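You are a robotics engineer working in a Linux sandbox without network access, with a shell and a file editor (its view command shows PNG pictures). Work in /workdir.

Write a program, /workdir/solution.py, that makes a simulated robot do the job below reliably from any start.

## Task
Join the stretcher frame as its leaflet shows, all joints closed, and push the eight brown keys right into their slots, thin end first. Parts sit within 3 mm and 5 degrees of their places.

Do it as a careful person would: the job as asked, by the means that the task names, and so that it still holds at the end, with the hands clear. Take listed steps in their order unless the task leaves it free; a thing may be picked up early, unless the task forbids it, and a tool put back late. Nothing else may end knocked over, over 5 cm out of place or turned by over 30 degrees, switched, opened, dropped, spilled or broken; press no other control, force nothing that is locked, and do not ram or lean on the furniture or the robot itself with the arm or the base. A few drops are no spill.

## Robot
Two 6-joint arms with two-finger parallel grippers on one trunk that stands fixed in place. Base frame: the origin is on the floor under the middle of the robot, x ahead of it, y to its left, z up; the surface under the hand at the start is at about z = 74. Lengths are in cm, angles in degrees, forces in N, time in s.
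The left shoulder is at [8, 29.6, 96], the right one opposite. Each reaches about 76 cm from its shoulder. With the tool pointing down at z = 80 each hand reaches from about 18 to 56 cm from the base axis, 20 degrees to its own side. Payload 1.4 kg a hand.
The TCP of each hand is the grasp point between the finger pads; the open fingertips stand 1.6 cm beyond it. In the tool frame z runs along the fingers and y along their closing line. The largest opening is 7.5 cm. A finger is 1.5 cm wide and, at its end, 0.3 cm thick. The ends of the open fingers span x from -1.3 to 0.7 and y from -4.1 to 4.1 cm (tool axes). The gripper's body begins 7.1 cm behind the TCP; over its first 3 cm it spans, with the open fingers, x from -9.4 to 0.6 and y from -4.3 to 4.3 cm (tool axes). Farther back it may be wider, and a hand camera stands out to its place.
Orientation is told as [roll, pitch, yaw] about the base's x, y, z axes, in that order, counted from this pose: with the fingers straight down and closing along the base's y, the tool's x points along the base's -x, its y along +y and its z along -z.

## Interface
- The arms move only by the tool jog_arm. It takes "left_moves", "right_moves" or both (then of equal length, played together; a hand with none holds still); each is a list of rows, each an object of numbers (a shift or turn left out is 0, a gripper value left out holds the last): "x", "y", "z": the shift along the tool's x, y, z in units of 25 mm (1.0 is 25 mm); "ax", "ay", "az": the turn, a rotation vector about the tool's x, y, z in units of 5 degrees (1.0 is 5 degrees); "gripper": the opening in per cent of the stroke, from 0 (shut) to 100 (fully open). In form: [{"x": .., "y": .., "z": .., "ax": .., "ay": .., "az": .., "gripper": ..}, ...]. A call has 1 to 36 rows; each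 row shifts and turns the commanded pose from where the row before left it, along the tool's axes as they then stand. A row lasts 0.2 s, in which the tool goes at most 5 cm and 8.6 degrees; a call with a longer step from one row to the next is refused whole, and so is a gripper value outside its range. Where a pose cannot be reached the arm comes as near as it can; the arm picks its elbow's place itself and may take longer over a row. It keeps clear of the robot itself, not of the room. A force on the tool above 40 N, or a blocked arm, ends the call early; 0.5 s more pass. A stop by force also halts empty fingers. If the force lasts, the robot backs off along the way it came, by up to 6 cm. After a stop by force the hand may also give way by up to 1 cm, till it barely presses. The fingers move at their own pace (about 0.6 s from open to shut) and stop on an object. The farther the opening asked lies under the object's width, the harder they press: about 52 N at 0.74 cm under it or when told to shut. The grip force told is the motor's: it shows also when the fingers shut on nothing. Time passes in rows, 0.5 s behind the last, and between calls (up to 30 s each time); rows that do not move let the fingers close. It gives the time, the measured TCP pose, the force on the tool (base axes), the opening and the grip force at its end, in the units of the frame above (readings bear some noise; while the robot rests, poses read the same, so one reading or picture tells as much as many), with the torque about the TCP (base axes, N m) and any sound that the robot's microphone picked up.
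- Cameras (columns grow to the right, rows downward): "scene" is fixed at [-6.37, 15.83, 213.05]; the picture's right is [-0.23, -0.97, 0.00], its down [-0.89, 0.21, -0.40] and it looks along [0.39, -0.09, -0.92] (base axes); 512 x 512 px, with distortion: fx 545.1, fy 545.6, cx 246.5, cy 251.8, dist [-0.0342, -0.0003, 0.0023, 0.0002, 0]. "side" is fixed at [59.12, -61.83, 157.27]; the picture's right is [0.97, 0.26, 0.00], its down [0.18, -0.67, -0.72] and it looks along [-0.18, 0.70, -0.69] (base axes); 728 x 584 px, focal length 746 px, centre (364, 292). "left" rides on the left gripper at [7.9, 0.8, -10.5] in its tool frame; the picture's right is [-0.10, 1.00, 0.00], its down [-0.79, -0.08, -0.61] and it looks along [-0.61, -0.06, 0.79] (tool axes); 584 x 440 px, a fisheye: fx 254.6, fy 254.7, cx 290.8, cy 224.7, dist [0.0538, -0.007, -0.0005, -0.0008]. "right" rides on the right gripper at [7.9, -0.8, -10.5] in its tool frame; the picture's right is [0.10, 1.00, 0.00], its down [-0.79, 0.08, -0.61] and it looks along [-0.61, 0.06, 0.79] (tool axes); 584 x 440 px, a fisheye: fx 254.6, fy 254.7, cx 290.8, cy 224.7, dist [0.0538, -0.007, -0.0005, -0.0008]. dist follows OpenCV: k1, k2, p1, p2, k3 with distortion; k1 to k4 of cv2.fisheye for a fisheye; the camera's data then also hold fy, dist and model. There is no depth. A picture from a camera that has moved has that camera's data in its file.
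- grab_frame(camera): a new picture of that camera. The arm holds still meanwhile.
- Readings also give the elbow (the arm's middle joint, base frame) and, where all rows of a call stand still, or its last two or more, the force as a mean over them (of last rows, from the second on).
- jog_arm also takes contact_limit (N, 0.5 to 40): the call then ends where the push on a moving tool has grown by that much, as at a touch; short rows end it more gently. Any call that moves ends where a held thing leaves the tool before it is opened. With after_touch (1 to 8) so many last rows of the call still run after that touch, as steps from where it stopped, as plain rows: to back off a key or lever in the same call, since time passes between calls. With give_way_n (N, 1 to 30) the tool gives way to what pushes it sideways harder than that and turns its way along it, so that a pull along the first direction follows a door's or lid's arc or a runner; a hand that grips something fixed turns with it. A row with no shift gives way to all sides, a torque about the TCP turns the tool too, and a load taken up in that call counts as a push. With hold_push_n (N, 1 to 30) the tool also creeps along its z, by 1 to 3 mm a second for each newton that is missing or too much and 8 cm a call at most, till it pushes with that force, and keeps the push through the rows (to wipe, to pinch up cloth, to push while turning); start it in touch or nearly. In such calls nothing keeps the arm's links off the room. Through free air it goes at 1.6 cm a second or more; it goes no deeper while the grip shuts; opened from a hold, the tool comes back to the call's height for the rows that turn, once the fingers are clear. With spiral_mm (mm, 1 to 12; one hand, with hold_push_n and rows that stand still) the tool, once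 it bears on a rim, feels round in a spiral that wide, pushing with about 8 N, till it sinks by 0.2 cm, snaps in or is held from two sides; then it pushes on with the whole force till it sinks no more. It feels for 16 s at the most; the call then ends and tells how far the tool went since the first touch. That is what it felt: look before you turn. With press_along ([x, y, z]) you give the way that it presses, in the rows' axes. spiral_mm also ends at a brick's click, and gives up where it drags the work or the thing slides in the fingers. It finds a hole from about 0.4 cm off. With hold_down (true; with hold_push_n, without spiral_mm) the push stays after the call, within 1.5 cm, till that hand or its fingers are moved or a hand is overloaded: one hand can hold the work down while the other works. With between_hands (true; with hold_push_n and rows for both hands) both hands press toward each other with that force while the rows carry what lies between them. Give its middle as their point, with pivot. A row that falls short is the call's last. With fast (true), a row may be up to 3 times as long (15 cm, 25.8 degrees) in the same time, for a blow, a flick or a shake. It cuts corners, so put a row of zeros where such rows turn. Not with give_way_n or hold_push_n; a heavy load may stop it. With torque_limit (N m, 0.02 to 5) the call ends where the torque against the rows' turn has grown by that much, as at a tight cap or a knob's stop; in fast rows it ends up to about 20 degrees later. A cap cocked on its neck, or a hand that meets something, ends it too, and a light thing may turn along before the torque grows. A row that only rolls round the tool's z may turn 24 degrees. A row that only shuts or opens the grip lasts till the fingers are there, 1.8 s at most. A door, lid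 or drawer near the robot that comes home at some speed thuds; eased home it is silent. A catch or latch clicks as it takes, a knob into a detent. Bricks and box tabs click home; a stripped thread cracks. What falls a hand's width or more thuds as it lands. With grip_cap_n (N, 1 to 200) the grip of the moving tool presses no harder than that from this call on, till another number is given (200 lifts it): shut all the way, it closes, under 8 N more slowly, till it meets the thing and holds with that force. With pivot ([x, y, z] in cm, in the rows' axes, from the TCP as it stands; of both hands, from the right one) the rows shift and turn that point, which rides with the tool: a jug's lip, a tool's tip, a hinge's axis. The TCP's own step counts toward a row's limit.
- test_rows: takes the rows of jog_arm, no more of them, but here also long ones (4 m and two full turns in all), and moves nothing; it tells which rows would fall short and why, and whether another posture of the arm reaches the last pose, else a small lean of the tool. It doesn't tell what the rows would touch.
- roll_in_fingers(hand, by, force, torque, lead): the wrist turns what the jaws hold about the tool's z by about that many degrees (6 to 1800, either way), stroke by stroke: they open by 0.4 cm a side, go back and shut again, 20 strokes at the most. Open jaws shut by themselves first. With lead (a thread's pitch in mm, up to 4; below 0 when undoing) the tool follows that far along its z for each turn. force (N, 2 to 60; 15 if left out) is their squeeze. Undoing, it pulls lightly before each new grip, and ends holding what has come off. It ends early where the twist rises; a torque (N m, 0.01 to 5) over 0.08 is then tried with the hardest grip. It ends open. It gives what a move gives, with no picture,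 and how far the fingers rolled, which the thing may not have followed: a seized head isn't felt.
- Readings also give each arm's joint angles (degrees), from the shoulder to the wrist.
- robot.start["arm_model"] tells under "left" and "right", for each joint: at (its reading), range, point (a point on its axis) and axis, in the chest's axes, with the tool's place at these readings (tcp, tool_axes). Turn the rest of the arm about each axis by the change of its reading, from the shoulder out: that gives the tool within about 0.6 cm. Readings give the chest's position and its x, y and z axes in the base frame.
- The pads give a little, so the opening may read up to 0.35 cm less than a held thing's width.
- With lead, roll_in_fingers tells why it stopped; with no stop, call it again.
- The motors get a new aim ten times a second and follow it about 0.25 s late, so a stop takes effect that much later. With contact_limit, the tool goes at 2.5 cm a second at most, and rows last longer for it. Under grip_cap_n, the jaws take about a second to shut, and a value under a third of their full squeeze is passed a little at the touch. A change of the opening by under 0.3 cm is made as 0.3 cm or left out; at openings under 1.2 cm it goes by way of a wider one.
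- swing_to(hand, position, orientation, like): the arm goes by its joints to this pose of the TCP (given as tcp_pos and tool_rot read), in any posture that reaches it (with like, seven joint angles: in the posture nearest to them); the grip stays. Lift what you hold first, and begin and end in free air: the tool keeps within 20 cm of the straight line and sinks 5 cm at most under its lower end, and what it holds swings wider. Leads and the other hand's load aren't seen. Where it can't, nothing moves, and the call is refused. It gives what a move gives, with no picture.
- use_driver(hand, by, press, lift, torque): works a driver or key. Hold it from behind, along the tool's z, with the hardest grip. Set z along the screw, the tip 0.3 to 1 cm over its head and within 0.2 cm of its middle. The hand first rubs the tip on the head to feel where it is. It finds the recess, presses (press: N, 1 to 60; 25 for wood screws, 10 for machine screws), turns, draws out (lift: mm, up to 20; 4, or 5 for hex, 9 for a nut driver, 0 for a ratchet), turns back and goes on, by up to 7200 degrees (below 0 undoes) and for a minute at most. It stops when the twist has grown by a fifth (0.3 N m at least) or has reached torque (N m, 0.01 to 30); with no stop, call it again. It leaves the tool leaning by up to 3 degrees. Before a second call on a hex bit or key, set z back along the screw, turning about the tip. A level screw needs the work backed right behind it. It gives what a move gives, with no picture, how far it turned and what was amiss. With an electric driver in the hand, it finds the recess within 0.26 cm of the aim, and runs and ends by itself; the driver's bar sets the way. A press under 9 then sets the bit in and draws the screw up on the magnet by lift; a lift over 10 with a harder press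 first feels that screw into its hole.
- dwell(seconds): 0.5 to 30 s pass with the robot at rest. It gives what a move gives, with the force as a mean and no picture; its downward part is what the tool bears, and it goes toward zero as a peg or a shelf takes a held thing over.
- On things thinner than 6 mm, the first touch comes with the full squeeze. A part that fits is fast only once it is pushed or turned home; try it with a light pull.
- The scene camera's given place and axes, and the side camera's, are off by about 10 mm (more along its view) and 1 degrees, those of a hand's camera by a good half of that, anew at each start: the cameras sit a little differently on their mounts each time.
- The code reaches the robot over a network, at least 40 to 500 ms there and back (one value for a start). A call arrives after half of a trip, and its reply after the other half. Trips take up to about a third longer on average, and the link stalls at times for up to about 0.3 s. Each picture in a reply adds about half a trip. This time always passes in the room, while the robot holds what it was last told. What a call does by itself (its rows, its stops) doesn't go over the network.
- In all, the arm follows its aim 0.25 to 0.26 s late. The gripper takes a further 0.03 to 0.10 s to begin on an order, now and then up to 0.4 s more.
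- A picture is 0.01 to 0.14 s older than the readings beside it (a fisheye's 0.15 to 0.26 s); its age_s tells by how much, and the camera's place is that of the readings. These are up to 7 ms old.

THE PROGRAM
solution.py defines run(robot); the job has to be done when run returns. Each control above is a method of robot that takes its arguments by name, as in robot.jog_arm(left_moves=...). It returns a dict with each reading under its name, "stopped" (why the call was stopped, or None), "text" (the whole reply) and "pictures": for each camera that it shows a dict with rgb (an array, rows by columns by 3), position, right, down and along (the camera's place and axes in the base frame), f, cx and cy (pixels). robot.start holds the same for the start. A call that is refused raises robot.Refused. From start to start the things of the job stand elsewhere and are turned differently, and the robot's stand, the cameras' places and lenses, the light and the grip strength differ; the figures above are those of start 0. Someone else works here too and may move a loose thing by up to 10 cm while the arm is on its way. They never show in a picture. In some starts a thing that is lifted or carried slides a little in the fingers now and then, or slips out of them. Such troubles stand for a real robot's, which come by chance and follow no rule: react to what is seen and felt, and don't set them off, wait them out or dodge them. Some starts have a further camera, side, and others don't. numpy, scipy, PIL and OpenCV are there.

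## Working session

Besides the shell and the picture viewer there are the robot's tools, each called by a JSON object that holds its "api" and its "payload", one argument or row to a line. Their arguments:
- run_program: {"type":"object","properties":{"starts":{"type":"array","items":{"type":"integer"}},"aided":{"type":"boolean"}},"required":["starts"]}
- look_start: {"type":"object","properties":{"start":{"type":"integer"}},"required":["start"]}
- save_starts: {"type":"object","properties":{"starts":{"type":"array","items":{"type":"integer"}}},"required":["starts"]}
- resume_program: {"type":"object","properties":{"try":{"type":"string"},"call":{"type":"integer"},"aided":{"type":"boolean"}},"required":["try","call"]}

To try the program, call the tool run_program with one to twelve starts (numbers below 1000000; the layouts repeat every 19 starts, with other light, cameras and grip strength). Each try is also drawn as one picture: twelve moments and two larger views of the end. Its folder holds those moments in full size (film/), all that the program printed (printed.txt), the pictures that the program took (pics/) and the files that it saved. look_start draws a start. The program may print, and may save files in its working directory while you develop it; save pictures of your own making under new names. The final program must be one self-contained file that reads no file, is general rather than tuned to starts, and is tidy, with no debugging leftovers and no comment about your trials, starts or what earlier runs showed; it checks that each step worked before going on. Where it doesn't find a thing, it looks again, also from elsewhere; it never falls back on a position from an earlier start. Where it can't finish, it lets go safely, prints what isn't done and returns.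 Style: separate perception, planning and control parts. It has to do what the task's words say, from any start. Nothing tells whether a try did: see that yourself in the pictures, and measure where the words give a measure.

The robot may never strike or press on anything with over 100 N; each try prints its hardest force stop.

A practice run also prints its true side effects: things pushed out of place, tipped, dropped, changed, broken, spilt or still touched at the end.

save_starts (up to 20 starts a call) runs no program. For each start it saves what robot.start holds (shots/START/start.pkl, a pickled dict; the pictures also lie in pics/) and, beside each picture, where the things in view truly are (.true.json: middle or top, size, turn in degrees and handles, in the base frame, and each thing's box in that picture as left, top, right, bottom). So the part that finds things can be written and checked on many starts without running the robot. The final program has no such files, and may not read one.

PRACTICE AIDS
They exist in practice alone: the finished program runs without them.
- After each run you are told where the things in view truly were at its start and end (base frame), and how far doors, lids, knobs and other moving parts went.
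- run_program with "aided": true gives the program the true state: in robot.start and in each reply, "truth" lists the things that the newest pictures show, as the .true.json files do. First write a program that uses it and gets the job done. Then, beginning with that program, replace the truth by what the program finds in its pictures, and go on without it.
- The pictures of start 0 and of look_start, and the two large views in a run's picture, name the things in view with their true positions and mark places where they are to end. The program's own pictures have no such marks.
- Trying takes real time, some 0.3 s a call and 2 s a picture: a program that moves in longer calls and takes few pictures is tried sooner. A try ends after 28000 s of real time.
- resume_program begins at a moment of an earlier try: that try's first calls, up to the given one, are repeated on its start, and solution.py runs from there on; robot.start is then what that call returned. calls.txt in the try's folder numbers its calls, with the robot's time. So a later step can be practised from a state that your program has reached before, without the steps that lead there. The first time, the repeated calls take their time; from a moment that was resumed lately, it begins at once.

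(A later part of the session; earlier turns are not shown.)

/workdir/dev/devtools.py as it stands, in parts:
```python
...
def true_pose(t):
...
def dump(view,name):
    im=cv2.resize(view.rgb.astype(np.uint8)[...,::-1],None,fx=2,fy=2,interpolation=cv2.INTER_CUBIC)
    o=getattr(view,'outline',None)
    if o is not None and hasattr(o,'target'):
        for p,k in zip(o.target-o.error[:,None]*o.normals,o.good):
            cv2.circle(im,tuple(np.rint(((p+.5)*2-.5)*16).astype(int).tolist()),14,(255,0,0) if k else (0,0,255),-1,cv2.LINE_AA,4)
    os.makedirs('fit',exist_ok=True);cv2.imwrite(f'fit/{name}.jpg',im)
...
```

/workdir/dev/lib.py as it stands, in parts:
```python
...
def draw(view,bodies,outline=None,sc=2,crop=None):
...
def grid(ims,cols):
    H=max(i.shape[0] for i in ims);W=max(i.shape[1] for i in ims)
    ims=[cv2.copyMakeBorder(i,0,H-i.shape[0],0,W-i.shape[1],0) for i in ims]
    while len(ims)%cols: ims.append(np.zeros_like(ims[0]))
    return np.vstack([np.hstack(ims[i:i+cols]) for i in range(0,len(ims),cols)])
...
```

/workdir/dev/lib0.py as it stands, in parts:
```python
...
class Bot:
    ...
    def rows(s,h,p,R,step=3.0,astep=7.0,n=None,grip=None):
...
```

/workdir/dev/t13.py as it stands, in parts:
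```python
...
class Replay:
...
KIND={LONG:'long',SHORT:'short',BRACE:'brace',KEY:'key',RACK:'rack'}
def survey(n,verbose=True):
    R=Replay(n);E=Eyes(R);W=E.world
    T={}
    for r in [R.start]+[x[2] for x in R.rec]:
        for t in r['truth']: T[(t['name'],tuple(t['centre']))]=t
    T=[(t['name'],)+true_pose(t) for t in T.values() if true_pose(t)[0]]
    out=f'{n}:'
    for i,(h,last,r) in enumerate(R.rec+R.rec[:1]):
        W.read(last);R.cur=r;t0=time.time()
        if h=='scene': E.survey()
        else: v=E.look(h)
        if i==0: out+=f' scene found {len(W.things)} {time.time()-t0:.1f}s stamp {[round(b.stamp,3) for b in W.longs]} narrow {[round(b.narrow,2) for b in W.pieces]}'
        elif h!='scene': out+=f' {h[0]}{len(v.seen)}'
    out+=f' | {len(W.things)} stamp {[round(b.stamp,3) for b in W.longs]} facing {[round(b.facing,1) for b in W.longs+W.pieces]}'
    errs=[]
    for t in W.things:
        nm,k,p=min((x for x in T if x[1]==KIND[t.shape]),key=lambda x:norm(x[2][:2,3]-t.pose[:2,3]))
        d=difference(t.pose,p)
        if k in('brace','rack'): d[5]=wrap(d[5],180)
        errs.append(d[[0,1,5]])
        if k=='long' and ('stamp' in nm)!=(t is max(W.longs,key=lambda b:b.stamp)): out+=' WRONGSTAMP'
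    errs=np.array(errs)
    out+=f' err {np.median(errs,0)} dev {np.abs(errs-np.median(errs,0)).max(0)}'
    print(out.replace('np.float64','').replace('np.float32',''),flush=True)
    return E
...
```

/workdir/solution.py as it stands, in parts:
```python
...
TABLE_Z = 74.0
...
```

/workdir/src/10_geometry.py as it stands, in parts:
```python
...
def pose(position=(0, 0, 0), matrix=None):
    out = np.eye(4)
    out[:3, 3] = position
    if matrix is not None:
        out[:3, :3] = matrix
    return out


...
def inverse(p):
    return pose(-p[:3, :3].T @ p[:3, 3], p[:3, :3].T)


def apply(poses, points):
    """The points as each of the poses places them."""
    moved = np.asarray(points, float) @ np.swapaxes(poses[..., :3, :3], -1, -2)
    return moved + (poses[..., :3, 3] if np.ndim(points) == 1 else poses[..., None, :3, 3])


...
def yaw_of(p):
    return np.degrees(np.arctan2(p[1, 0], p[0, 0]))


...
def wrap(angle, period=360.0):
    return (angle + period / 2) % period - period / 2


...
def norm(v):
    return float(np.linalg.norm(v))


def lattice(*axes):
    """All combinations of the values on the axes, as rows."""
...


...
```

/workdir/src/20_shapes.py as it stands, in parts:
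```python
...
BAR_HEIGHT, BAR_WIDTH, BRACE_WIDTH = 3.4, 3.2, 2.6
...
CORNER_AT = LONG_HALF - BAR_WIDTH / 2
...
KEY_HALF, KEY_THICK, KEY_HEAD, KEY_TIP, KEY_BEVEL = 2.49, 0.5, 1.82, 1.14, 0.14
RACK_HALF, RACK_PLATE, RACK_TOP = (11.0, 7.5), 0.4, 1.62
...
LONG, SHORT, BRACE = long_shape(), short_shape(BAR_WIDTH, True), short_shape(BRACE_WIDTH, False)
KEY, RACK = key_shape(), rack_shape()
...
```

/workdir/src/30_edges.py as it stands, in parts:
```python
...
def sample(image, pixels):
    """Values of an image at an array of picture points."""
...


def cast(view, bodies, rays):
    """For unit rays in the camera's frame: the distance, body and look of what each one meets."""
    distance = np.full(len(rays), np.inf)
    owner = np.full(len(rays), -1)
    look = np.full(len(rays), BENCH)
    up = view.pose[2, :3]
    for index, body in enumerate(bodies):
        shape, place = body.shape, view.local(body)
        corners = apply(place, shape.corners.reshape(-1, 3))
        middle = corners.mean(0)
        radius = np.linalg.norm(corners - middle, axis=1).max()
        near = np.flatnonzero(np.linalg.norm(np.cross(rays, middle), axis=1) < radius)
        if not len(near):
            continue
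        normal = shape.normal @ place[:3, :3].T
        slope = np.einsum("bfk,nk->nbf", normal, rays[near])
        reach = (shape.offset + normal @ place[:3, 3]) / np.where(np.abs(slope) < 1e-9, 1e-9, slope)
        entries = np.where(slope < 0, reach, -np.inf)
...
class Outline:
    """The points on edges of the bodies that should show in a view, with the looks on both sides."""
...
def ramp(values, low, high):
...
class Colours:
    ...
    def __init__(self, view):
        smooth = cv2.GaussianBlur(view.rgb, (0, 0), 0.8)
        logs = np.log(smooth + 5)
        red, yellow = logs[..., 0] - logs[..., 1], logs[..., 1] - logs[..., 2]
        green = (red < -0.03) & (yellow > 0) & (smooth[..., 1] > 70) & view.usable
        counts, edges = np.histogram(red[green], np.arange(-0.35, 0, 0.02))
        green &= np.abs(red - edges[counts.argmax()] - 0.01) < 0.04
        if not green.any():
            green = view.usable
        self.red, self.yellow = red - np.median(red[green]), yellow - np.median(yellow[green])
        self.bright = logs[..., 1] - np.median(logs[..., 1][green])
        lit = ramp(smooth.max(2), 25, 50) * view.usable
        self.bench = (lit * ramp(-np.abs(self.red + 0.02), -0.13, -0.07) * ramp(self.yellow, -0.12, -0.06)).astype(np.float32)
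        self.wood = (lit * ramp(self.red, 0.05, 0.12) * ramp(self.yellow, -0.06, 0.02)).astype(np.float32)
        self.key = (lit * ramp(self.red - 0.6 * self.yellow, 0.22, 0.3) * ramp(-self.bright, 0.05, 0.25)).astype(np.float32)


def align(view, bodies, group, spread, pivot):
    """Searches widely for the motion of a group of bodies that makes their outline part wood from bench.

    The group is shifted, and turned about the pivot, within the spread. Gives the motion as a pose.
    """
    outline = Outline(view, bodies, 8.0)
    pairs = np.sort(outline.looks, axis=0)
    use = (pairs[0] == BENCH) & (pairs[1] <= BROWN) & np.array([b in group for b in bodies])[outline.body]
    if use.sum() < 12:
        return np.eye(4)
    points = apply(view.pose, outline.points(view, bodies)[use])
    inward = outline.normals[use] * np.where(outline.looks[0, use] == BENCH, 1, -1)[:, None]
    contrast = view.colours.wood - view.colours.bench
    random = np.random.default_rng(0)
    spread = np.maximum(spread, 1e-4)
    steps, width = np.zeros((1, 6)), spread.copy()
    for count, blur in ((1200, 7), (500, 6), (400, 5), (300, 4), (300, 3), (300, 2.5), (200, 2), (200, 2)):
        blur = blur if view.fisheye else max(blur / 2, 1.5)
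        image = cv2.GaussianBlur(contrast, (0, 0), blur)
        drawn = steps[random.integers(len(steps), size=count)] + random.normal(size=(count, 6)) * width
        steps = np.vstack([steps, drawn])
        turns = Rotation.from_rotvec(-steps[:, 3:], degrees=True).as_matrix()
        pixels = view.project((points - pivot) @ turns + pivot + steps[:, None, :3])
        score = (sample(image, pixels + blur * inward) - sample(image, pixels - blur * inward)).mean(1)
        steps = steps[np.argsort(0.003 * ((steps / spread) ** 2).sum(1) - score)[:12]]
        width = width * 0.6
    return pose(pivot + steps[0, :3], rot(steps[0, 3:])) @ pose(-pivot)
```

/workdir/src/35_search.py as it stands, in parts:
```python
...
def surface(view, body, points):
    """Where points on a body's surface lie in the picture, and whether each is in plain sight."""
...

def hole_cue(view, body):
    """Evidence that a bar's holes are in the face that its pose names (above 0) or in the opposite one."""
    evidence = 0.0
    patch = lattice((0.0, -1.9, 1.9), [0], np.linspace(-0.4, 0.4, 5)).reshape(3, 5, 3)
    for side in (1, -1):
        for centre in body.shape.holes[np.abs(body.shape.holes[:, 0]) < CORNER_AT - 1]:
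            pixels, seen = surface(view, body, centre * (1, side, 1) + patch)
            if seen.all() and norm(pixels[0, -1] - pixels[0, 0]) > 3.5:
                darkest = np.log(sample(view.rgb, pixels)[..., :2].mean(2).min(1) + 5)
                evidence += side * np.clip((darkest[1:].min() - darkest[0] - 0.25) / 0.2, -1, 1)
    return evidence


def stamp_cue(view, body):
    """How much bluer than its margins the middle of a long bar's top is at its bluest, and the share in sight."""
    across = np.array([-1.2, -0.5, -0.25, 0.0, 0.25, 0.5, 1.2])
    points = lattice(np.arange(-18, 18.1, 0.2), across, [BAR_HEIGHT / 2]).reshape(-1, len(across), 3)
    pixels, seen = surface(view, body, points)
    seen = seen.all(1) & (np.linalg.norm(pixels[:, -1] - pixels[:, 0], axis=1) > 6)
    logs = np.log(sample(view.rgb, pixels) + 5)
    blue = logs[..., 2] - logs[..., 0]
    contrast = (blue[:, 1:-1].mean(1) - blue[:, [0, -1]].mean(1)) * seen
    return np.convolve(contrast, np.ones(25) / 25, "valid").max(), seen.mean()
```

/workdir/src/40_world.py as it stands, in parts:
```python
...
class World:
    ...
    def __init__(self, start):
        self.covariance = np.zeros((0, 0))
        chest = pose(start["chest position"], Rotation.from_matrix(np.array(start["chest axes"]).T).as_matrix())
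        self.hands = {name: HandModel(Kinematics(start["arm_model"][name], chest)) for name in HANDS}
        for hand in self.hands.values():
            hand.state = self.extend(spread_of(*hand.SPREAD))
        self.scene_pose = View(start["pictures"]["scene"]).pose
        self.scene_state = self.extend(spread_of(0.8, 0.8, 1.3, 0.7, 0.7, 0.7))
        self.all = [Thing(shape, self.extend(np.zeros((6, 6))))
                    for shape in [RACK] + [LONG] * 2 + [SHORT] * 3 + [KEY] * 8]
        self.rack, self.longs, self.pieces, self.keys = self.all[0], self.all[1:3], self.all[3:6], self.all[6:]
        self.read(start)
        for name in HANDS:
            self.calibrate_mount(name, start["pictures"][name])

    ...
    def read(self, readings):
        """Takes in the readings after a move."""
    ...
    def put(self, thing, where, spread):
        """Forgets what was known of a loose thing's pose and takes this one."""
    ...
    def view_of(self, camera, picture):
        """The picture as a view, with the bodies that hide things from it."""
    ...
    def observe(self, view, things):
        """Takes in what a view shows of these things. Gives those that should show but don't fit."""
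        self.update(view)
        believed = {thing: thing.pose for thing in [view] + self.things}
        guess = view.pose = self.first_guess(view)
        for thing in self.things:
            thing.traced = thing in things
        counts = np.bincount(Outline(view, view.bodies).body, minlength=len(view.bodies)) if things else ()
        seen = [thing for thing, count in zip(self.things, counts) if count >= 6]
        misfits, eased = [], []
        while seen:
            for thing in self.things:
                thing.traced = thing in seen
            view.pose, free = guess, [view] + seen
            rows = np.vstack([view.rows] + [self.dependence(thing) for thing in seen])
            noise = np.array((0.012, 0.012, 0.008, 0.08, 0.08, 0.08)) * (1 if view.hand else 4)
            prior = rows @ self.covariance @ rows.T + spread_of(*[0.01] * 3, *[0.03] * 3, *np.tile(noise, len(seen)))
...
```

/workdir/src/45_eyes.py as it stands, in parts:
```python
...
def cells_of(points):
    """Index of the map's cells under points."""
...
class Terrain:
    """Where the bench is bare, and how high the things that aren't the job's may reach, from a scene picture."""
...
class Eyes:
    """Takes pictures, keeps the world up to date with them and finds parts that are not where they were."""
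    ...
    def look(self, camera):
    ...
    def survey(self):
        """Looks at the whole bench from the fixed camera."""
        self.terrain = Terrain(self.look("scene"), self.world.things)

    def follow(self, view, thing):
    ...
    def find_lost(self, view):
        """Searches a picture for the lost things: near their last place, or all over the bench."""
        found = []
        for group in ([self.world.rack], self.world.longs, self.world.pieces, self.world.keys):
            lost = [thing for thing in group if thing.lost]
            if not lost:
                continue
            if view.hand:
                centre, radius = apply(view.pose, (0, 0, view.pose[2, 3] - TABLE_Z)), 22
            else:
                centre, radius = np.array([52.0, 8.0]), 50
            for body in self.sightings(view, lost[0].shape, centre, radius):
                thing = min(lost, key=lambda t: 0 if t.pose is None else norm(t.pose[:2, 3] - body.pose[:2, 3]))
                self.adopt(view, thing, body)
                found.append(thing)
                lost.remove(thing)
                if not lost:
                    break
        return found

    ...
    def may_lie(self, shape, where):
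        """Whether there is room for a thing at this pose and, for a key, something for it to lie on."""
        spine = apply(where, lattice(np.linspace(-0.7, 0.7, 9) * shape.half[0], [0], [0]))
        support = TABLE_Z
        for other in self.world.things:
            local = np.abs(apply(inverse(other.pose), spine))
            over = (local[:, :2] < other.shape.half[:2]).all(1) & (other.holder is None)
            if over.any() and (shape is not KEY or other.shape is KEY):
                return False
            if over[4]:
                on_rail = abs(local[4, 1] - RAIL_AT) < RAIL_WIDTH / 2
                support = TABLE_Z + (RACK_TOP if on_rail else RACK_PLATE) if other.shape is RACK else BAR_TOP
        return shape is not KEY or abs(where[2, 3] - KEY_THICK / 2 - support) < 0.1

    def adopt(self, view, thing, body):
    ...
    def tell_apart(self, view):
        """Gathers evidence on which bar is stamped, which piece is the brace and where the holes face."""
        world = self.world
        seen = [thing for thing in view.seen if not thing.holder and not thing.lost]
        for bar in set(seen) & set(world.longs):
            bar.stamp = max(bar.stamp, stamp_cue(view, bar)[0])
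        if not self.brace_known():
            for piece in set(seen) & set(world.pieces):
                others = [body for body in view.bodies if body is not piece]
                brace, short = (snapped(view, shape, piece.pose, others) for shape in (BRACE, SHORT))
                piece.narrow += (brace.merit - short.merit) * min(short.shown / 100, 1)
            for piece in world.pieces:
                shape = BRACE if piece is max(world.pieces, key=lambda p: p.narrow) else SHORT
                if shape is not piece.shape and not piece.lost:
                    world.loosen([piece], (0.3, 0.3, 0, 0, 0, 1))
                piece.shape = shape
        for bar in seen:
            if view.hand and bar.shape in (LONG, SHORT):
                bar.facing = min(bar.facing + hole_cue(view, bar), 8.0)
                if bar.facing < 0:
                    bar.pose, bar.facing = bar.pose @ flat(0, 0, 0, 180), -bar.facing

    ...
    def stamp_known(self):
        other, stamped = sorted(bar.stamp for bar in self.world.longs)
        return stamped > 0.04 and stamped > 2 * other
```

```bash
cd /workdir && cat > dev/t14.py <<'EOF'
from t13 import *
n=int(sys.argv[1]);R=Replay(n);E=Eyes(R);W=E.world
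ims=[]
def nm(t): return KIND[t.shape][0]+str(W.all.index(t))
oa=E.adopt
def ad(v,t,b): print('  adopt',nm(t),b.pose[:3,3],round(yaw_of(b.pose)),b.matched,b.shown,round(b.merit,2)) if v.hand or '-v' in sys.argv else 0;oa(v,t,b)
E.adopt=ad
of=E.follow
def fo(v,t): m=(t.matched,t.shown);r=of(v,t);print('  follow',nm(t),m,r,'LOST' if t.lost else '');return r
E.follow=fo
for i,(h,last,r) in enumerate(R.rec):
    W.read(last);R.cur=r;v=E.look(h)
    print(h,[(nm(t),t.matched,t.shown) for t in v.seen if t.shape is not KEY],'stamp',[np.round(stamp_cue(v,b),2) for b in W.longs],'holes',[(nm(b),round(hole_cue(v,b),1),round(yaw_of(b.pose))) for b in W.longs+W.pieces if b.shape is not BRACE])
    for t in W.things: t.traced=True
    ims.append(draw(v,v.bodies,sc=1))
print([(t['name'][:7],t['centre'],round(yaw_of(true_pose(t)[1]))) for t in R.rec[0][2]['truth'] if 'bar' in t['name']])
cv2.imwrite('/workdir/pics/m.jpg',grid(ims[1:],3))
EOF
cd dev; python3 t14.py 19 | sed 's/np.float64//g;s/np.float32//g'
```

```text
scene [('r0', 163, 198), ('l1', 111, 132), ('l2', 148, 148), ('b3', 58, 78), ('s4', 69, 86), ('s5', 55, 57)] stamp [array([0.08, 1.  ]), array([0.03, 1.  ])] holes [('l1', 0.0, 76), ('l2', 0.0, 93), ('s4', 0.0, 86), ('s5', 0.0, 58)]
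  follow k10 (0, 0) False 
  follow k11 (0, 0) False 
  follow k12 (0, 0) False 
  follow k13 (0, 0) False 
left [('r0', 194, 213), ('l1', 222, 225), ('l2', 157, 157), ('b3', 119, 119), ('s4', 105, 109), ('s5', 93, 96)] stamp [array([0.13, 0.67]), array([0.06, 0.78])] holes [('l1', (2.0), 76), ('l2', 0.0, 93), ('s4', (0.9), 86), ('s5', 0.0, 58)]
  follow k10 (0, 0) False 
  follow k12 (0, 0) False 
  follow k13 (0, 0) False 
left [('r0', 236, 267), ('l1', 181, 181), ('b3', 158, 159), ('s4', 187, 188), ('s5', 15, 16)] stamp [array([0.11, 0.87]), array([0., 0.])] holes [('l1', (3.0), 75), ('l2', 0.0, 93), ('s4', (2.0), 86), ('s5', 0.0, 57)]
left [('r0', 16, 16), ('l1', 354, 356), ('l2', 181, 181), ('b3', 149, 149), ('s5', 46, 48)] stamp [array([0.21, 1.  ]), array([0.05, 0.83])] holes [('l1', (3.0), 75), ('l2', (1.9), -87), ('s4', 0.0, 86), ('s5', 0.0, 57)]
left [('r0', 85, 104), ('l1', 49, 49), ('l2', 175, 175), ('b3', 124, 125), ('s4', 185, 185), ('s5', 20, 21)] stamp [array([0.  , 0.01]), array([0.03, 0.69])] holes [('l1', 0.0, 75), ('l2', 0.0, -87), ('s4', (2.0), 86), ('s5', 0.0, 57)]
  follow k10 (0, 0) False 
  follow k13 (0, 0) False 
right [('r0', 317, 393), ('l1', 20, 29), ('l2', 100, 100), ('b3', 70, 74), ('s4', 68, 87), ('s5', 43, 52)] stamp [array([0.02, 0.24]), array([0.1 , 0.71])] holes [('l1', 0.0, 76), ('l2', 0.0, -87), ('s4', (-1.8), 86), ('s5', 0.0, 58)]
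  follow k10 (0, 0) False 
  follow k11 (0, 0) False 
  follow k12 (0, 0) False 
right [('r0', 215, 327), ('l1', 39, 42), ('s4', 128, 133)] stamp [array([0.  , 0.03]), array([0., 0.])] holes [('l1', 0.0, 76), ('l2', 0.0, -87), ('s4', (-0.1), 86), ('s5', 0.0, 58)]
[('stamped', [63.6, 36.6, 75.7], 75), ('long st', [31.4, 15.6, 75.7], -87), ('short s', [50.4, 9.7, 75.7], 86), ('short s', [48.7, 46.9, 75.7], -123)]
```

View /workdir/pics/m.jpg

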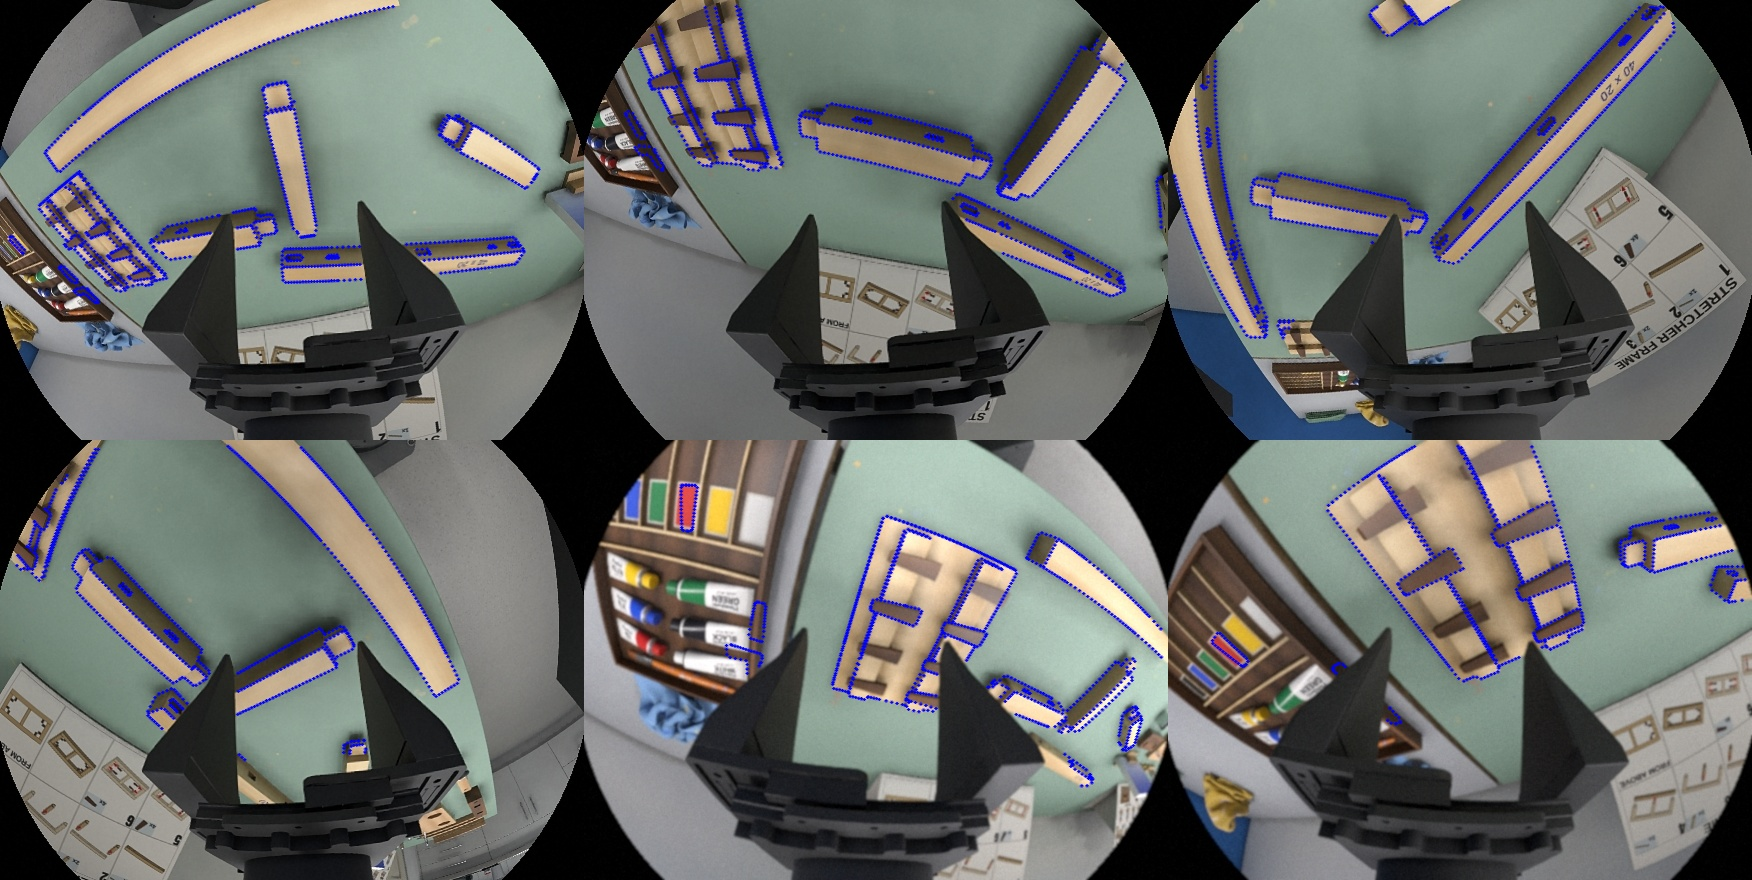

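```bash
cd /workdir && python3 - <<'EOF'
s=open('src/40_world.py').read()
s=s.replace('''        counts = np.bincount(Outline(view, view.bodies).body, minlength=len(view.bodies)) if things else ()
''','''        counts = np.bincount(Outline(view, view.bodies).body, minlength=len(view.bodies)) if things else ()
''')
open('src/40_world.py','w').write(s)
s=open('src/30_edges.py').read()
s=s.replace('''    for index, body in enumerate(bodies):
        body.shown, body.matched = int((outline.body == index).sum()), int(good[outline.body == index].sum())
''','''    for index, body in enumerate(bodies):
        if body.traced:
            body.shown, body.matched = int((outline.body == index).sum()), int(good[outline.body == index].sum())
''')
open('src/30_edges.py','w').write(s)
EOF
cat > dev/t15.py <<'EOF'
from t13 import *
D=dict(key=[],rail=[],side=[],hole=[],stamp=[],crops=[])
for n in map(int,sys.argv[2:]):
    R=Replay(n);E=Eyes(R);W=E.world;T={}
    for r in [R.start]+[x[2] for x in R.rec]:
        for t in r['truth']: T[(t['name'],tuple(t['centre']))]=t
    free=list(W.all)
    for t in T.values():
        k,p=true_pose(t)
        if not k: continue
        th=next(x for x in free if KIND[x.shape]==(k if k!='brace' else 'short'));free.remove(th)
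        if k=='brace': th.shape=BRACE
        th.name=t['name'];W.put(th,p,(.1,.1,.003,.02,.02,.6))
    for h,last,r in R.rec[1:]+R.rec[:1]:
        W.read(last);v=W.view_of(h,r['pictures'][h])
        if h=='scene':
            v.pose=W.scene_pose=inverse(align(v,v.bodies,W.things,np.array([1,1,1.5,1,1,1]),v.pose[:3,3]))@v.pose
        W.observe(v,W.things);C=v.colours
        def col(b,pts):
            px,seen=surface(v,b,pts);return np.stack([sample(m,px) for m in(C.red,C.yellow,C.bright)],1)[seen]
        if W.rack in v.seen and norm(W.rack.pose[:3,3]-v.pose[:3,3])<(40 if v.hand else 400):
            for k in W.keys:
                c=col(k,lattice(np.linspace(-1.8,1.2,6),[0],[.25]))
                if len(c)>3: D['key'].append((n,bool(v.hand),*c.mean(0)))
            for c in col(W.rack,lattice(np.arange(-2,2.1)*5.2,(-4,4),[RACK_TOP])): D['rail'].append((n,bool(v.hand),*c))
        for b in W.longs+W.pieces:
            if b not in v.seen or b.shape is BRACE: continue
            patch=lattice((0.0,-1.9,1.9),[0],np.linspace(-0.4,0.4,5)).reshape(3,5,3)
            for side in(1,-1):
                for ce in b.shape.holes[np.abs(b.shape.holes[:,0])<CORNER_AT-1]:
                    px,seen=surface(v,b,ce*(1,side,1)+patch)
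                    if seen.all():
                        d=np.log(sample(v.rgb,px)[...,:2].mean(2).min(1)+5)
                        D['hole'].append((n,bool(v.hand),side,norm(px[0,-1]-px[0,0]),norm(px[1,2]-px[2,2]),d[1:].min()-d[0],np.exp(d[1:].min())))
                        D['side'].append((n,bool(v.hand),*col(b,ce*(1,side,1)+patch[1:,2]).mean(0)))
            if b.shape is LONG:
                across=np.arange(-1.2,1.21,.2)
                px,seen=surface(v,b,lattice(np.arange(-18,18.1,0.2),across,[1.7]).reshape(-1,len(across),3))
                D['stamp'].append((n,bool(v.hand),'stamp' in b.name,sample(v.rgb,px),seen.all(1),np.linalg.norm(px[:,-1]-px[:,0],axis=1)))
pickle.dump(D,open(f'/tmp/D{sys.argv[1]}.pkl','wb'))
EOF
cd dev; export OMP_NUM_THREADS=1; python3 t15.py a 19 20 21 22 23 24 25 26 27 28 & python3 t15.py b 29 30 31 32 33 34 35 36 37; wait
cat > t16.py <<'EOF'
import pickle,numpy as np,cv2
A,B=(pickle.load(open(f'/tmp/D{k}.pkl','rb')) for k in 'ab');D={k:A[k]+B[k] for k in A}
def plot(sets,xr,yr,label):
    im=np.full((420,520,3),255,np.uint8)
    for t in np.linspace(0,1,6):
        cv2.putText(im,f'{xr[0]+t*(xr[1]-xr[0]):.2f}',(int(t*480),415),0,.4,0);cv2.putText(im,f'{yr[0]+t*(yr[1]-yr[0]):.2f}',(0,int(400-t*390)),0,.4,0)
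        cv2.line(im,(int(t*480)+15,0),(int(t*480)+15,400),(230,230,230));cv2.line(im,(0,int(400-t*390)),(520,int(400-t*390)),(230,230,230))
    for x,y,c in sets:
        for a,b in zip(x,y): cv2.circle(im,(int((a-xr[0])/(xr[1]-xr[0])*480)+15,int(400-(b-yr[0])/(yr[1]-yr[0])*390)),2,c,-1)
    cv2.putText(im,label,(60,15),0,.5,0);return im
if __name__=='__main__':
    K,R,S,H=(np.array(D[k]) for k in('key','rail','side','hole'));rows=[]
    for hand in(0,1):
        k,r,s,h=(a[a[:,1]==hand] for a in(K,R,S,H))
        rows.append(np.hstack([plot([(a[:,2],a[:,3],c) for a,c in((s,(0,160,0)),(r,(255,0,0)),(k,(0,0,255)))],(0,.75),(-.25,.75),'red vs yellow'),
         plot([(a[:,2]-.6*a[:,3],a[:,4],c) for a,c in((s,(0,160,0)),(r,(255,0,0)),(k,(0,0,255)))],(0,.5),(-1.75,.75),'red-.6yellow vs bright'),
         plot([(h[h[:,2]==sd,3],h[h[:,2]==sd,5],c) for sd,c in((1,(0,0,255)),(-1,(255,0,0)))],(0,10),(-.5,1.5),'px vs dark')]))
    cv2.imwrite('/workdir/pics/m.png',np.vstack(rows))
EOF
python3 t16.py
```

```text
(no output)
```

View /workdir/pics/m.png

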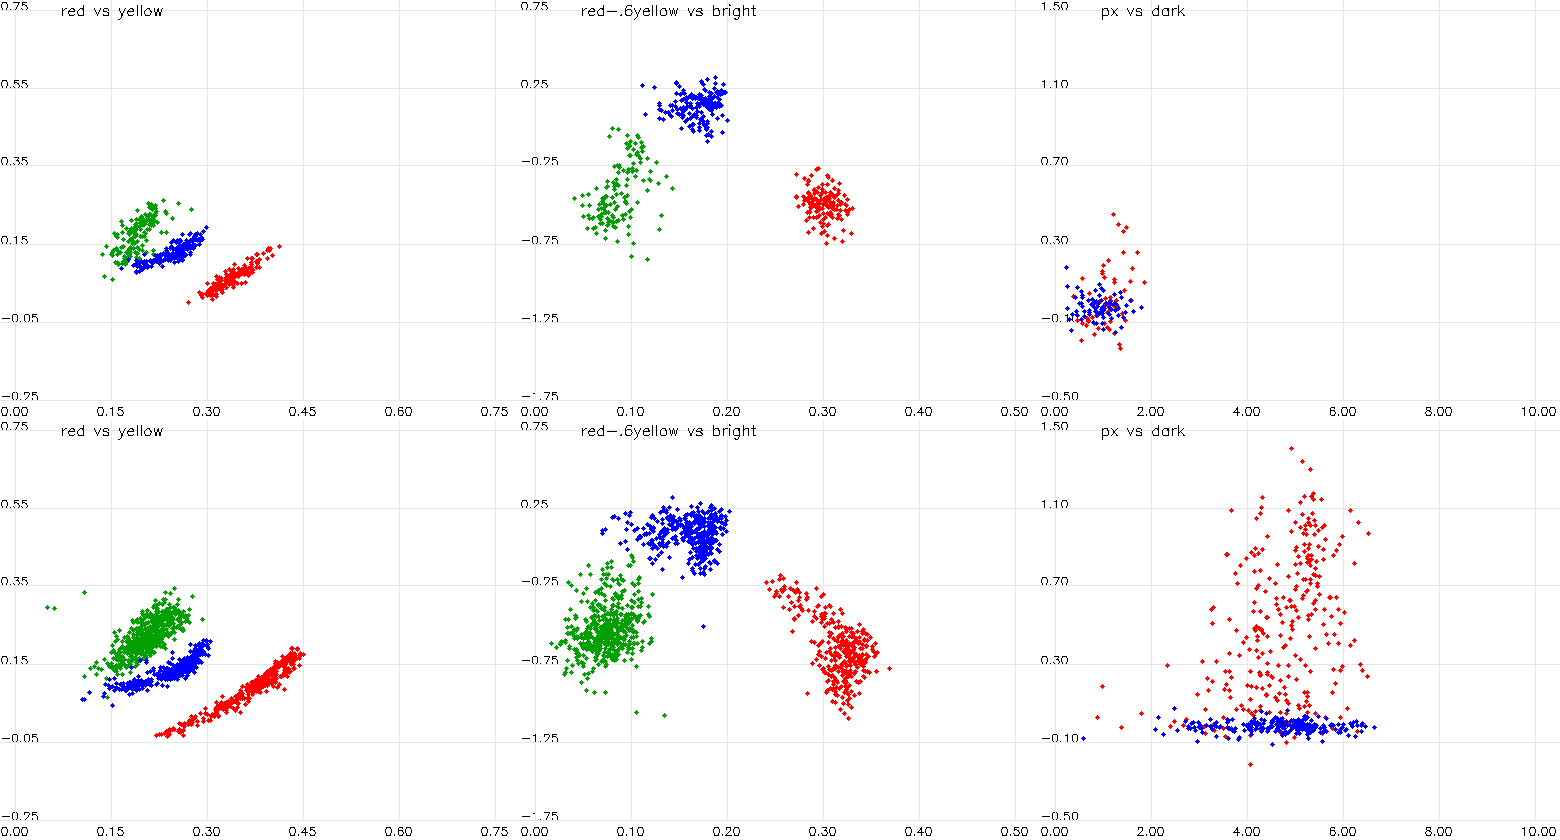

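```bash
cd /workdir/dev && sed -i 's/d=np.log(sample(v.rgb,px)\[...,:2\].mean(2).min(1)+5)/d=np.log(sample(v.rgb,px)[...,:2].mean(2)+5)/; s/d\[1:\].min()-d\[0\],np.exp(d\[1:\].min())/(d[1:].mean(0)-d[0]).max(),norm(apply(b.pose,ce)-v.pose[:3,3]),abs(ce[0])/' t15.py && export OMP_NUM_THREADS=1; cd /workdir/dev; python3 t15.py a 19 20 21 22 23 24 25 26 27 28 & python3 t15.py b 29 30 31 32 33 34 35 36 37; wait
cat > t17.py <<'EOF'
from t16 import *
H=np.array(D['hole']);h=H[H[:,1]==1]
P=[plot([(h[h[:,2]==sd,c],h[h[:,2]==sd,5],cl) for sd,cl in((1,(0,0,255)),(-1,(255,0,0)))],xr,(-.25,1),l) for c,xr,l in((3,(0,10),'vpx'),(4,(0,60),'hpx'),(6,(10,60),'dist'))]
S=[]
for n,hand,st,rgb,seen,res in D['stamp']:
    seen=seen&(res>6)
    if seen.sum()<40: continue
    L=np.log(rgb+5)[seen]
    red=L[...,0];blue=L[...,2]-L[...,0]
    def ct(a):
        c=a[:,3:-3]-a[:,[0,1,-2,-1]].mean(1,keepdims=True);return c-np.median(c,0)
    ink=np.minimum(-ct(red),ct(blue)).mean(1)
    S.append((n,hand,st,np.convolve(ink,np.ones(25)/25,'valid').max(),seen.mean(),np.convolve(ct(blue).mean(1),np.ones(25)/25,'valid').max()))
S=np.array(S)
Q=[plot([(s[s[:,2]==sd,4],s[s[:,2]==sd,c],cl) for sd,cl in((1,(0,0,255)),(0,(255,0,0)))],(0,1),(-.05,.2),l) for s,c,l in((S[S[:,1]==0],3,'scene ink'),(S[S[:,1]==1],3,'hand ink'),(S[S[:,1]==1],5,'hand blue'))]
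cv2.imwrite('/workdir/pics/m.png',np.vstack([np.hstack(P),np.hstack(Q)]))
EOF
python3 t17.py
```

```text
(no output)
```

View /workdir/pics/m.png

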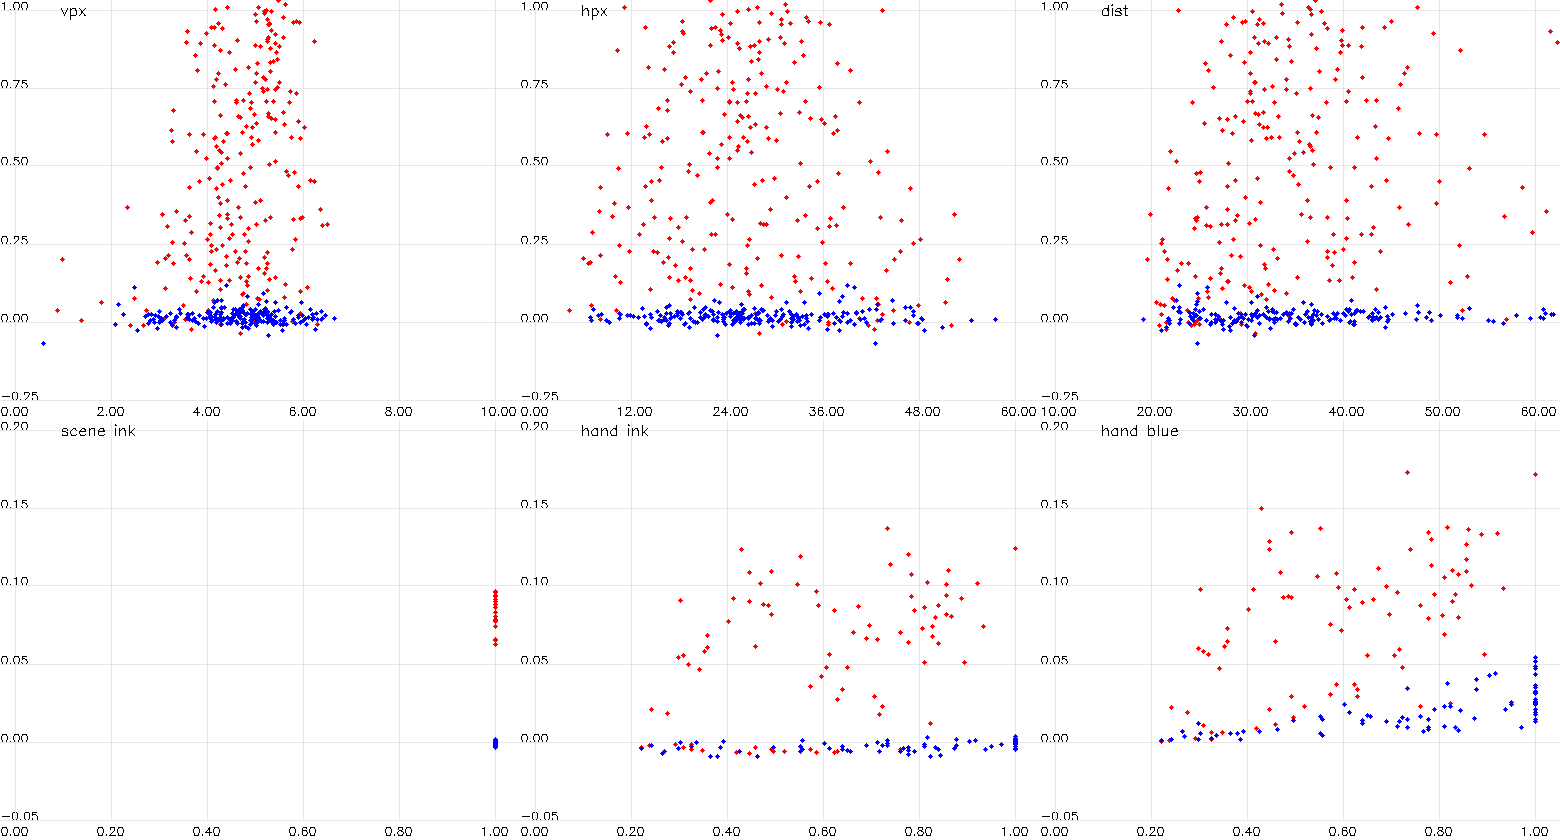

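```bash
cd /workdir && python3 - <<'EOF'
s=open('src/30_edges.py').read()
i=s.index("        self.red, self.yellow = red");j=s.index('def align')
s=s[:i]+'''        red, yellow, bright = (image - np.median(image[green]) for image in (red, yellow, logs[..., 1]))
        lit = (ramp(smooth.max(2), 25, 50) * view.usable).astype(np.float32)
        self.bench = lit * ramp(-np.abs(red + 0.02), -0.13, -0.07) * ramp(yellow, -0.12, -0.06)
        self.wood = lit * ramp(red, 0.05, 0.12) * ramp(yellow, -0.06, 0.02)
        self.key = lit * ramp(red - 0.6 * yellow, 0.17, 0.24) * ramp(-bright, 0.0, 0.2) * (red < 0.6)


'''+s[j:]
open('src/30_edges.py','w').write(s)
s=open('src/35_search.py').read()
i=s.index('def hole_cue')
s=s[:i]+'''def hole_cue(view, body):
    """Evidence that a bar's holes are in the face that its pose names (above 0) or in the opposite one.

    A face that looks blank counts for little, since a hole seen from above shows its lit floor.
    """
    evidence = 0.0
    patch = lattice((0.0, -1.9, 1.9), [0], np.linspace(-0.4, 0.4, 5)).reshape(3, 5, 3)
    for side in (1, -1):
        for centre in body.shape.holes[np.abs(body.shape.holes[:, 0]) < CORNER_AT - 1]:
            pixels, seen = surface(view, body, centre * (1, side, 1) + patch)
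            if seen.all() and norm(pixels[0, -1] - pixels[0, 0]) > 3:
                bright = np.log(sample(view.rgb, pixels)[..., :2].mean(2) + 5)
                evidence += side * np.clip(((bright[1:].min(0) - bright[0]).max() - 0.12) / 0.2, -0.1, 1)
    return evidence


def stamp_cue(view, body):
    """How much darker and bluer than elsewhere the most inked stretch of a long bar's top is."""
    across = np.linspace(-1.2, 1.2, 13)
    points = lattice(np.arange(-18, 18.1, 0.2), across, [BAR_HEIGHT / 2]).reshape(-1, len(across), 3)
    pixels, seen = surface(view, body, points)
    seen = seen.all(1) & (np.linalg.norm(pixels[:, -1] - pixels[:, 0], axis=1) > 5)
    if seen.sum() < 60:
        return 0.0
    logs = np.log(sample(view.rgb, pixels[seen]) + 5)
    contrast = logs[:, 3:-3] - logs[:, [0, 1, -2, -1]].mean(1, keepdims=True)
    contrast -= np.median(contrast, 0)
    ink = np.minimum(-contrast[..., 0], contrast[..., 2] - contrast[..., 0]).mean(1)
    return np.convolve(ink, np.ones(25) / 25, "valid").max()


'''
open('src/35_search.py','w').write(s)
s=open('src/45_eyes.py').read()
s=s.replace("stamp_cue(view, bar)[0]","stamp_cue(view, bar)").replace("stamped > 0.04 and","stamped > 0.025 and")
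s=s.replace('''        return shape is not KEY or abs(where[2, 3] - KEY_THICK / 2 - support) < 0.1
''','''        if shape is not KEY:
            return True
        ring = cells_of(apply(where, lattice((-2.5, 0, 2.5), (-2, 2), [0])))
        if support == TABLE_Z and (self.terrain is None or self.terrain.bench[ring].mean() < 0.8):
            return False
        return abs(where[2, 3] - KEY_THICK / 2 - support) < 0.1
''')
s=s.replace('''        self.terrain = Terrain(self.look("scene"), self.world.things)
''','''        view = self.look("scene")
        if self.terrain is None or not any(thing.lost for thing in self.world.all):
            self.terrain = Terrain(view, self.world.things)
''')
s=s.replace('''            if view.hand:
                centre, radius = apply(view.pose, (0, 0, view.pose[2, 3] - TABLE_Z)), 22
''','''            if group is self.world.keys and not self.world.rack.lost and all(key.pose is None for key in lost):
                centre, radius = self.world.rack.pose[:3, 3], 12
            elif view.hand:
                centre, radius = apply(view.pose, (0, 0, view.pose[2, 3] - TABLE_Z)), 22
''')
open('src/45_eyes.py','w').write(s)
s=open('dev/t13.py').read()
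s=s.replace('''        errs.append''','''        if k in('long','short') and t.facing<1.5: d[5]=wrap(d[5],180)
        errs.append''')
open('dev/t13.py','w').write(s)
EOF
export OMP_NUM_THREADS=1; (python3 dev/t13.py 19 20 21 22 23 24 25 26 27 28 > /tmp/a.txt 2>&1 & python3 dev/t13.py 29 30 31 32 33 34 35 36 37 > /tmp/b.txt 2>&1; wait); cat /tmp/a.txt /tmp/b.txt | tr -d '()'
```

```text
19: scene found 14 1.9s stamp [0.076, 0.002] narrow [0.29, -0.11, -0.18] l14 l13 l5 l8 r14 r11 | 14 stamp [0.124, 0.002] facing [8.0, 3.0, 0.0, 5.8, 0.4] err [-0.61  0.47  0.23] dev [0.26 0.14 0.47]
20: scene found 14 1.9s stamp [0.068, 0.0] narrow [0.09, -0.1, -0.08] l14 l13 l5 l3 r13 r11 | 14 stamp [0.087, 0.001] facing [0.9, 0.8, 0.0, 0.4, 0.2] err [ 0.29 -0.22 -0.39] dev [0.2  0.14 0.56]
21: scene found 14 1.9s stamp [0.0, 0.066] narrow [0.25, -0.34, 0.04] l11 l7 l3 l3 r13 r12 | 14 stamp [0.0, 0.11] facing [0.6, 8.0, 0.0, 3.4, 0.0] err [ 0.37  0.5  -0.04] dev [ 9.17 26.43 76.51]
22: scene found 13 1.9s stamp [0.069, 0.0] narrow [0.3, -0.26, 0.0] l14 l10 l8 l4 r14 r11 | 14 stamp [0.125, 0.002] facing [8.0, 5.0, 0.0, 3.0, 2.0] err [-0.26  0.17  0.09] dev [0.21 0.12 0.39]
23: scene found 14 1.8s stamp [0.083, 0.0] narrow [0.27, -0.25, -0.23] l14 l12 l6 l5 r14 r11 | 14 stamp [0.122, 0.0] facing [8.0, 2.8, 0.0, 0.7, 4.0] err [ 0.16 -1.57 -1.11] dev [0.77 0.28 0.77]
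24: scene found 14 1.7s stamp [0.0, 0.097] narrow [0.32, -0.32, -0.33] l14 l11 l5 l5 r14 r12 | 14 stamp [0.0, 0.097] facing [2.5, 0.6, 0.0, 1.2, 0.8] err [-0.18  0.28  0.19] dev [0.31 0.22 0.53]
25: scene found 14 1.9s stamp [0.081, 0.0] narrow [0.37, -0.22, 0.09] l13 l8 l5 l5 r13 r11 | 14 stamp [0.092, 0.003] facing [0.9, 1.6, 0.0, 0.3, 0.0] err [ 0.94 -0.22 -0.95] dev [ 3.03 23.32 75.31]
26: scene found 14 1.9s stamp [0.0, 0.096] narrow [0.32, -0.26, -0.43] l14 l10 l6 l3 r14 r11 | 14 stamp [0.002, 0.096] facing [3.0, 1.1, 0.0, 0.3, 0.6] err [-0.06  0.06 -0.53] dev [0.23 0.26 0.73]
27: scene found 14 1.9s stamp [0.0, 0.097] narrow [-0.22, 0.3, -0.2] l13 l11 l5 l4 r14 r11 | 14 stamp [0.0, 0.119] facing [2.0, 7.3, 2.0, 0.0, 0.8] err [-1.19  1.59  0.09] dev [0.12 0.12 0.53]
28: scene found 14 1.8s stamp [0.0, 0.1] narrow [0.29, -0.25, -0.17] l13 l9 l6 l3 r14 r11 | 14 stamp [0.001, 0.1] facing [3.0, 0.8, 0.0, 0.3, 2.1] err [-0.66  0.3  -0.15] dev [0.2  0.18 0.43]
29: scene found 14 2.0s stamp [0.095, 0.0] narrow [0.28, -0.25, -0.24] l14 l10 l5 l3 r14 r12 | 14 stamp [0.116, 0.0] facing [8.0, 0.8, 0.0, 5.0, 0.2] err [0.3  0.16 0.54] dev [0.16 0.14 0.76]
30: scene found 14 2.1s stamp [0.0, 0.079] narrow [0.28, -0.3, -0.49] l14 l11 l5 l5 r13 r12 | 14 stamp [0.001, 0.123] facing [1.3, 8.0, 0.0, 3.2, 0.3] err [0.77 0.08 0.05] dev [0.09 0.08 0.36]
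31: scene found 12 2.1s stamp [0.003, 0.083] narrow [0.39, -0.24, -0.24] l14 l12 l4 l4 r14 r10 | 14 stamp [0.003, 0.138] facing [2.5, 8.0, 0.0, 0.2, 3.0] err [ 0.24 -0.22 -0.21] dev [0.14 0.17 0.39]
32: scene found 14 1.9s stamp [0.0, 0.088] narrow [0.3, -0.17, -0.2] l14 l10 l5 l5 r13 r10 | 14 stamp [0.001, 0.088] facing [0.9, 0.7, 0.0, 0.9, 0.4] err [-0.92 -0.01 -0.06] dev [0.16 0.08 0.69]
33: scene found 14 2.0s stamp [0.072, 0.0] narrow [0.32, -0.22, -0.29] l14 l11 l4 l5 r14 r11 | 14 stamp [0.11, 0.0] facing [8.0, 3.4, 0.0, 0.4, 0.9] err [-0.23 -0.07  0.07] dev [0.39 0.17 0.68]
34: scene found 14 1.9s stamp [0.0, 0.094] narrow [-0.27, 0.3, -0.39] l13 l13 l5 l6 r13 r12 | 14 stamp [0.0, 0.125] facing [1.0, 3.0, 4.8, 0.0, 0.9] err [-0.24 -0.45  0.09] dev [0.11 0.2  0.48]
35: scene found 14 2.0s stamp [0.1, 0.001] narrow [-0.37, -0.26, 0.39] l12 l9 l4 l5 r13 r10 | 14 stamp [0.1, 0.003] facing [7.0, 7.0, 6.0, 0.8, 0.0] err [-0.61 -0.51  0.32] dev [0.06 0.07 0.91]
36: scene found 14 1.9s stamp [0.0, 0.101] narrow [-0.4, 0.29, -0.31] l13 l11 l6 l5 r14 r11 | 14 stamp [0.0, 0.104] facing [0.3, 8.0, 3.3, 0.0, 0.4] err [ 0.91  0.33 -0.16] dev [0.33 0.14 0.51]
37: scene found 14 1.8s stamp [0.0, 0.089] narrow [0.39, -0.1, -0.09] l14 l8 l5 l5 r13 r12 | 14 stamp [0.001, 0.106] facing [0.0, 8.0, 0.0, 2.1, 5.7] err [ 0.49 -1.1  -0.05] dev [0.31 0.13 0.53]
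```

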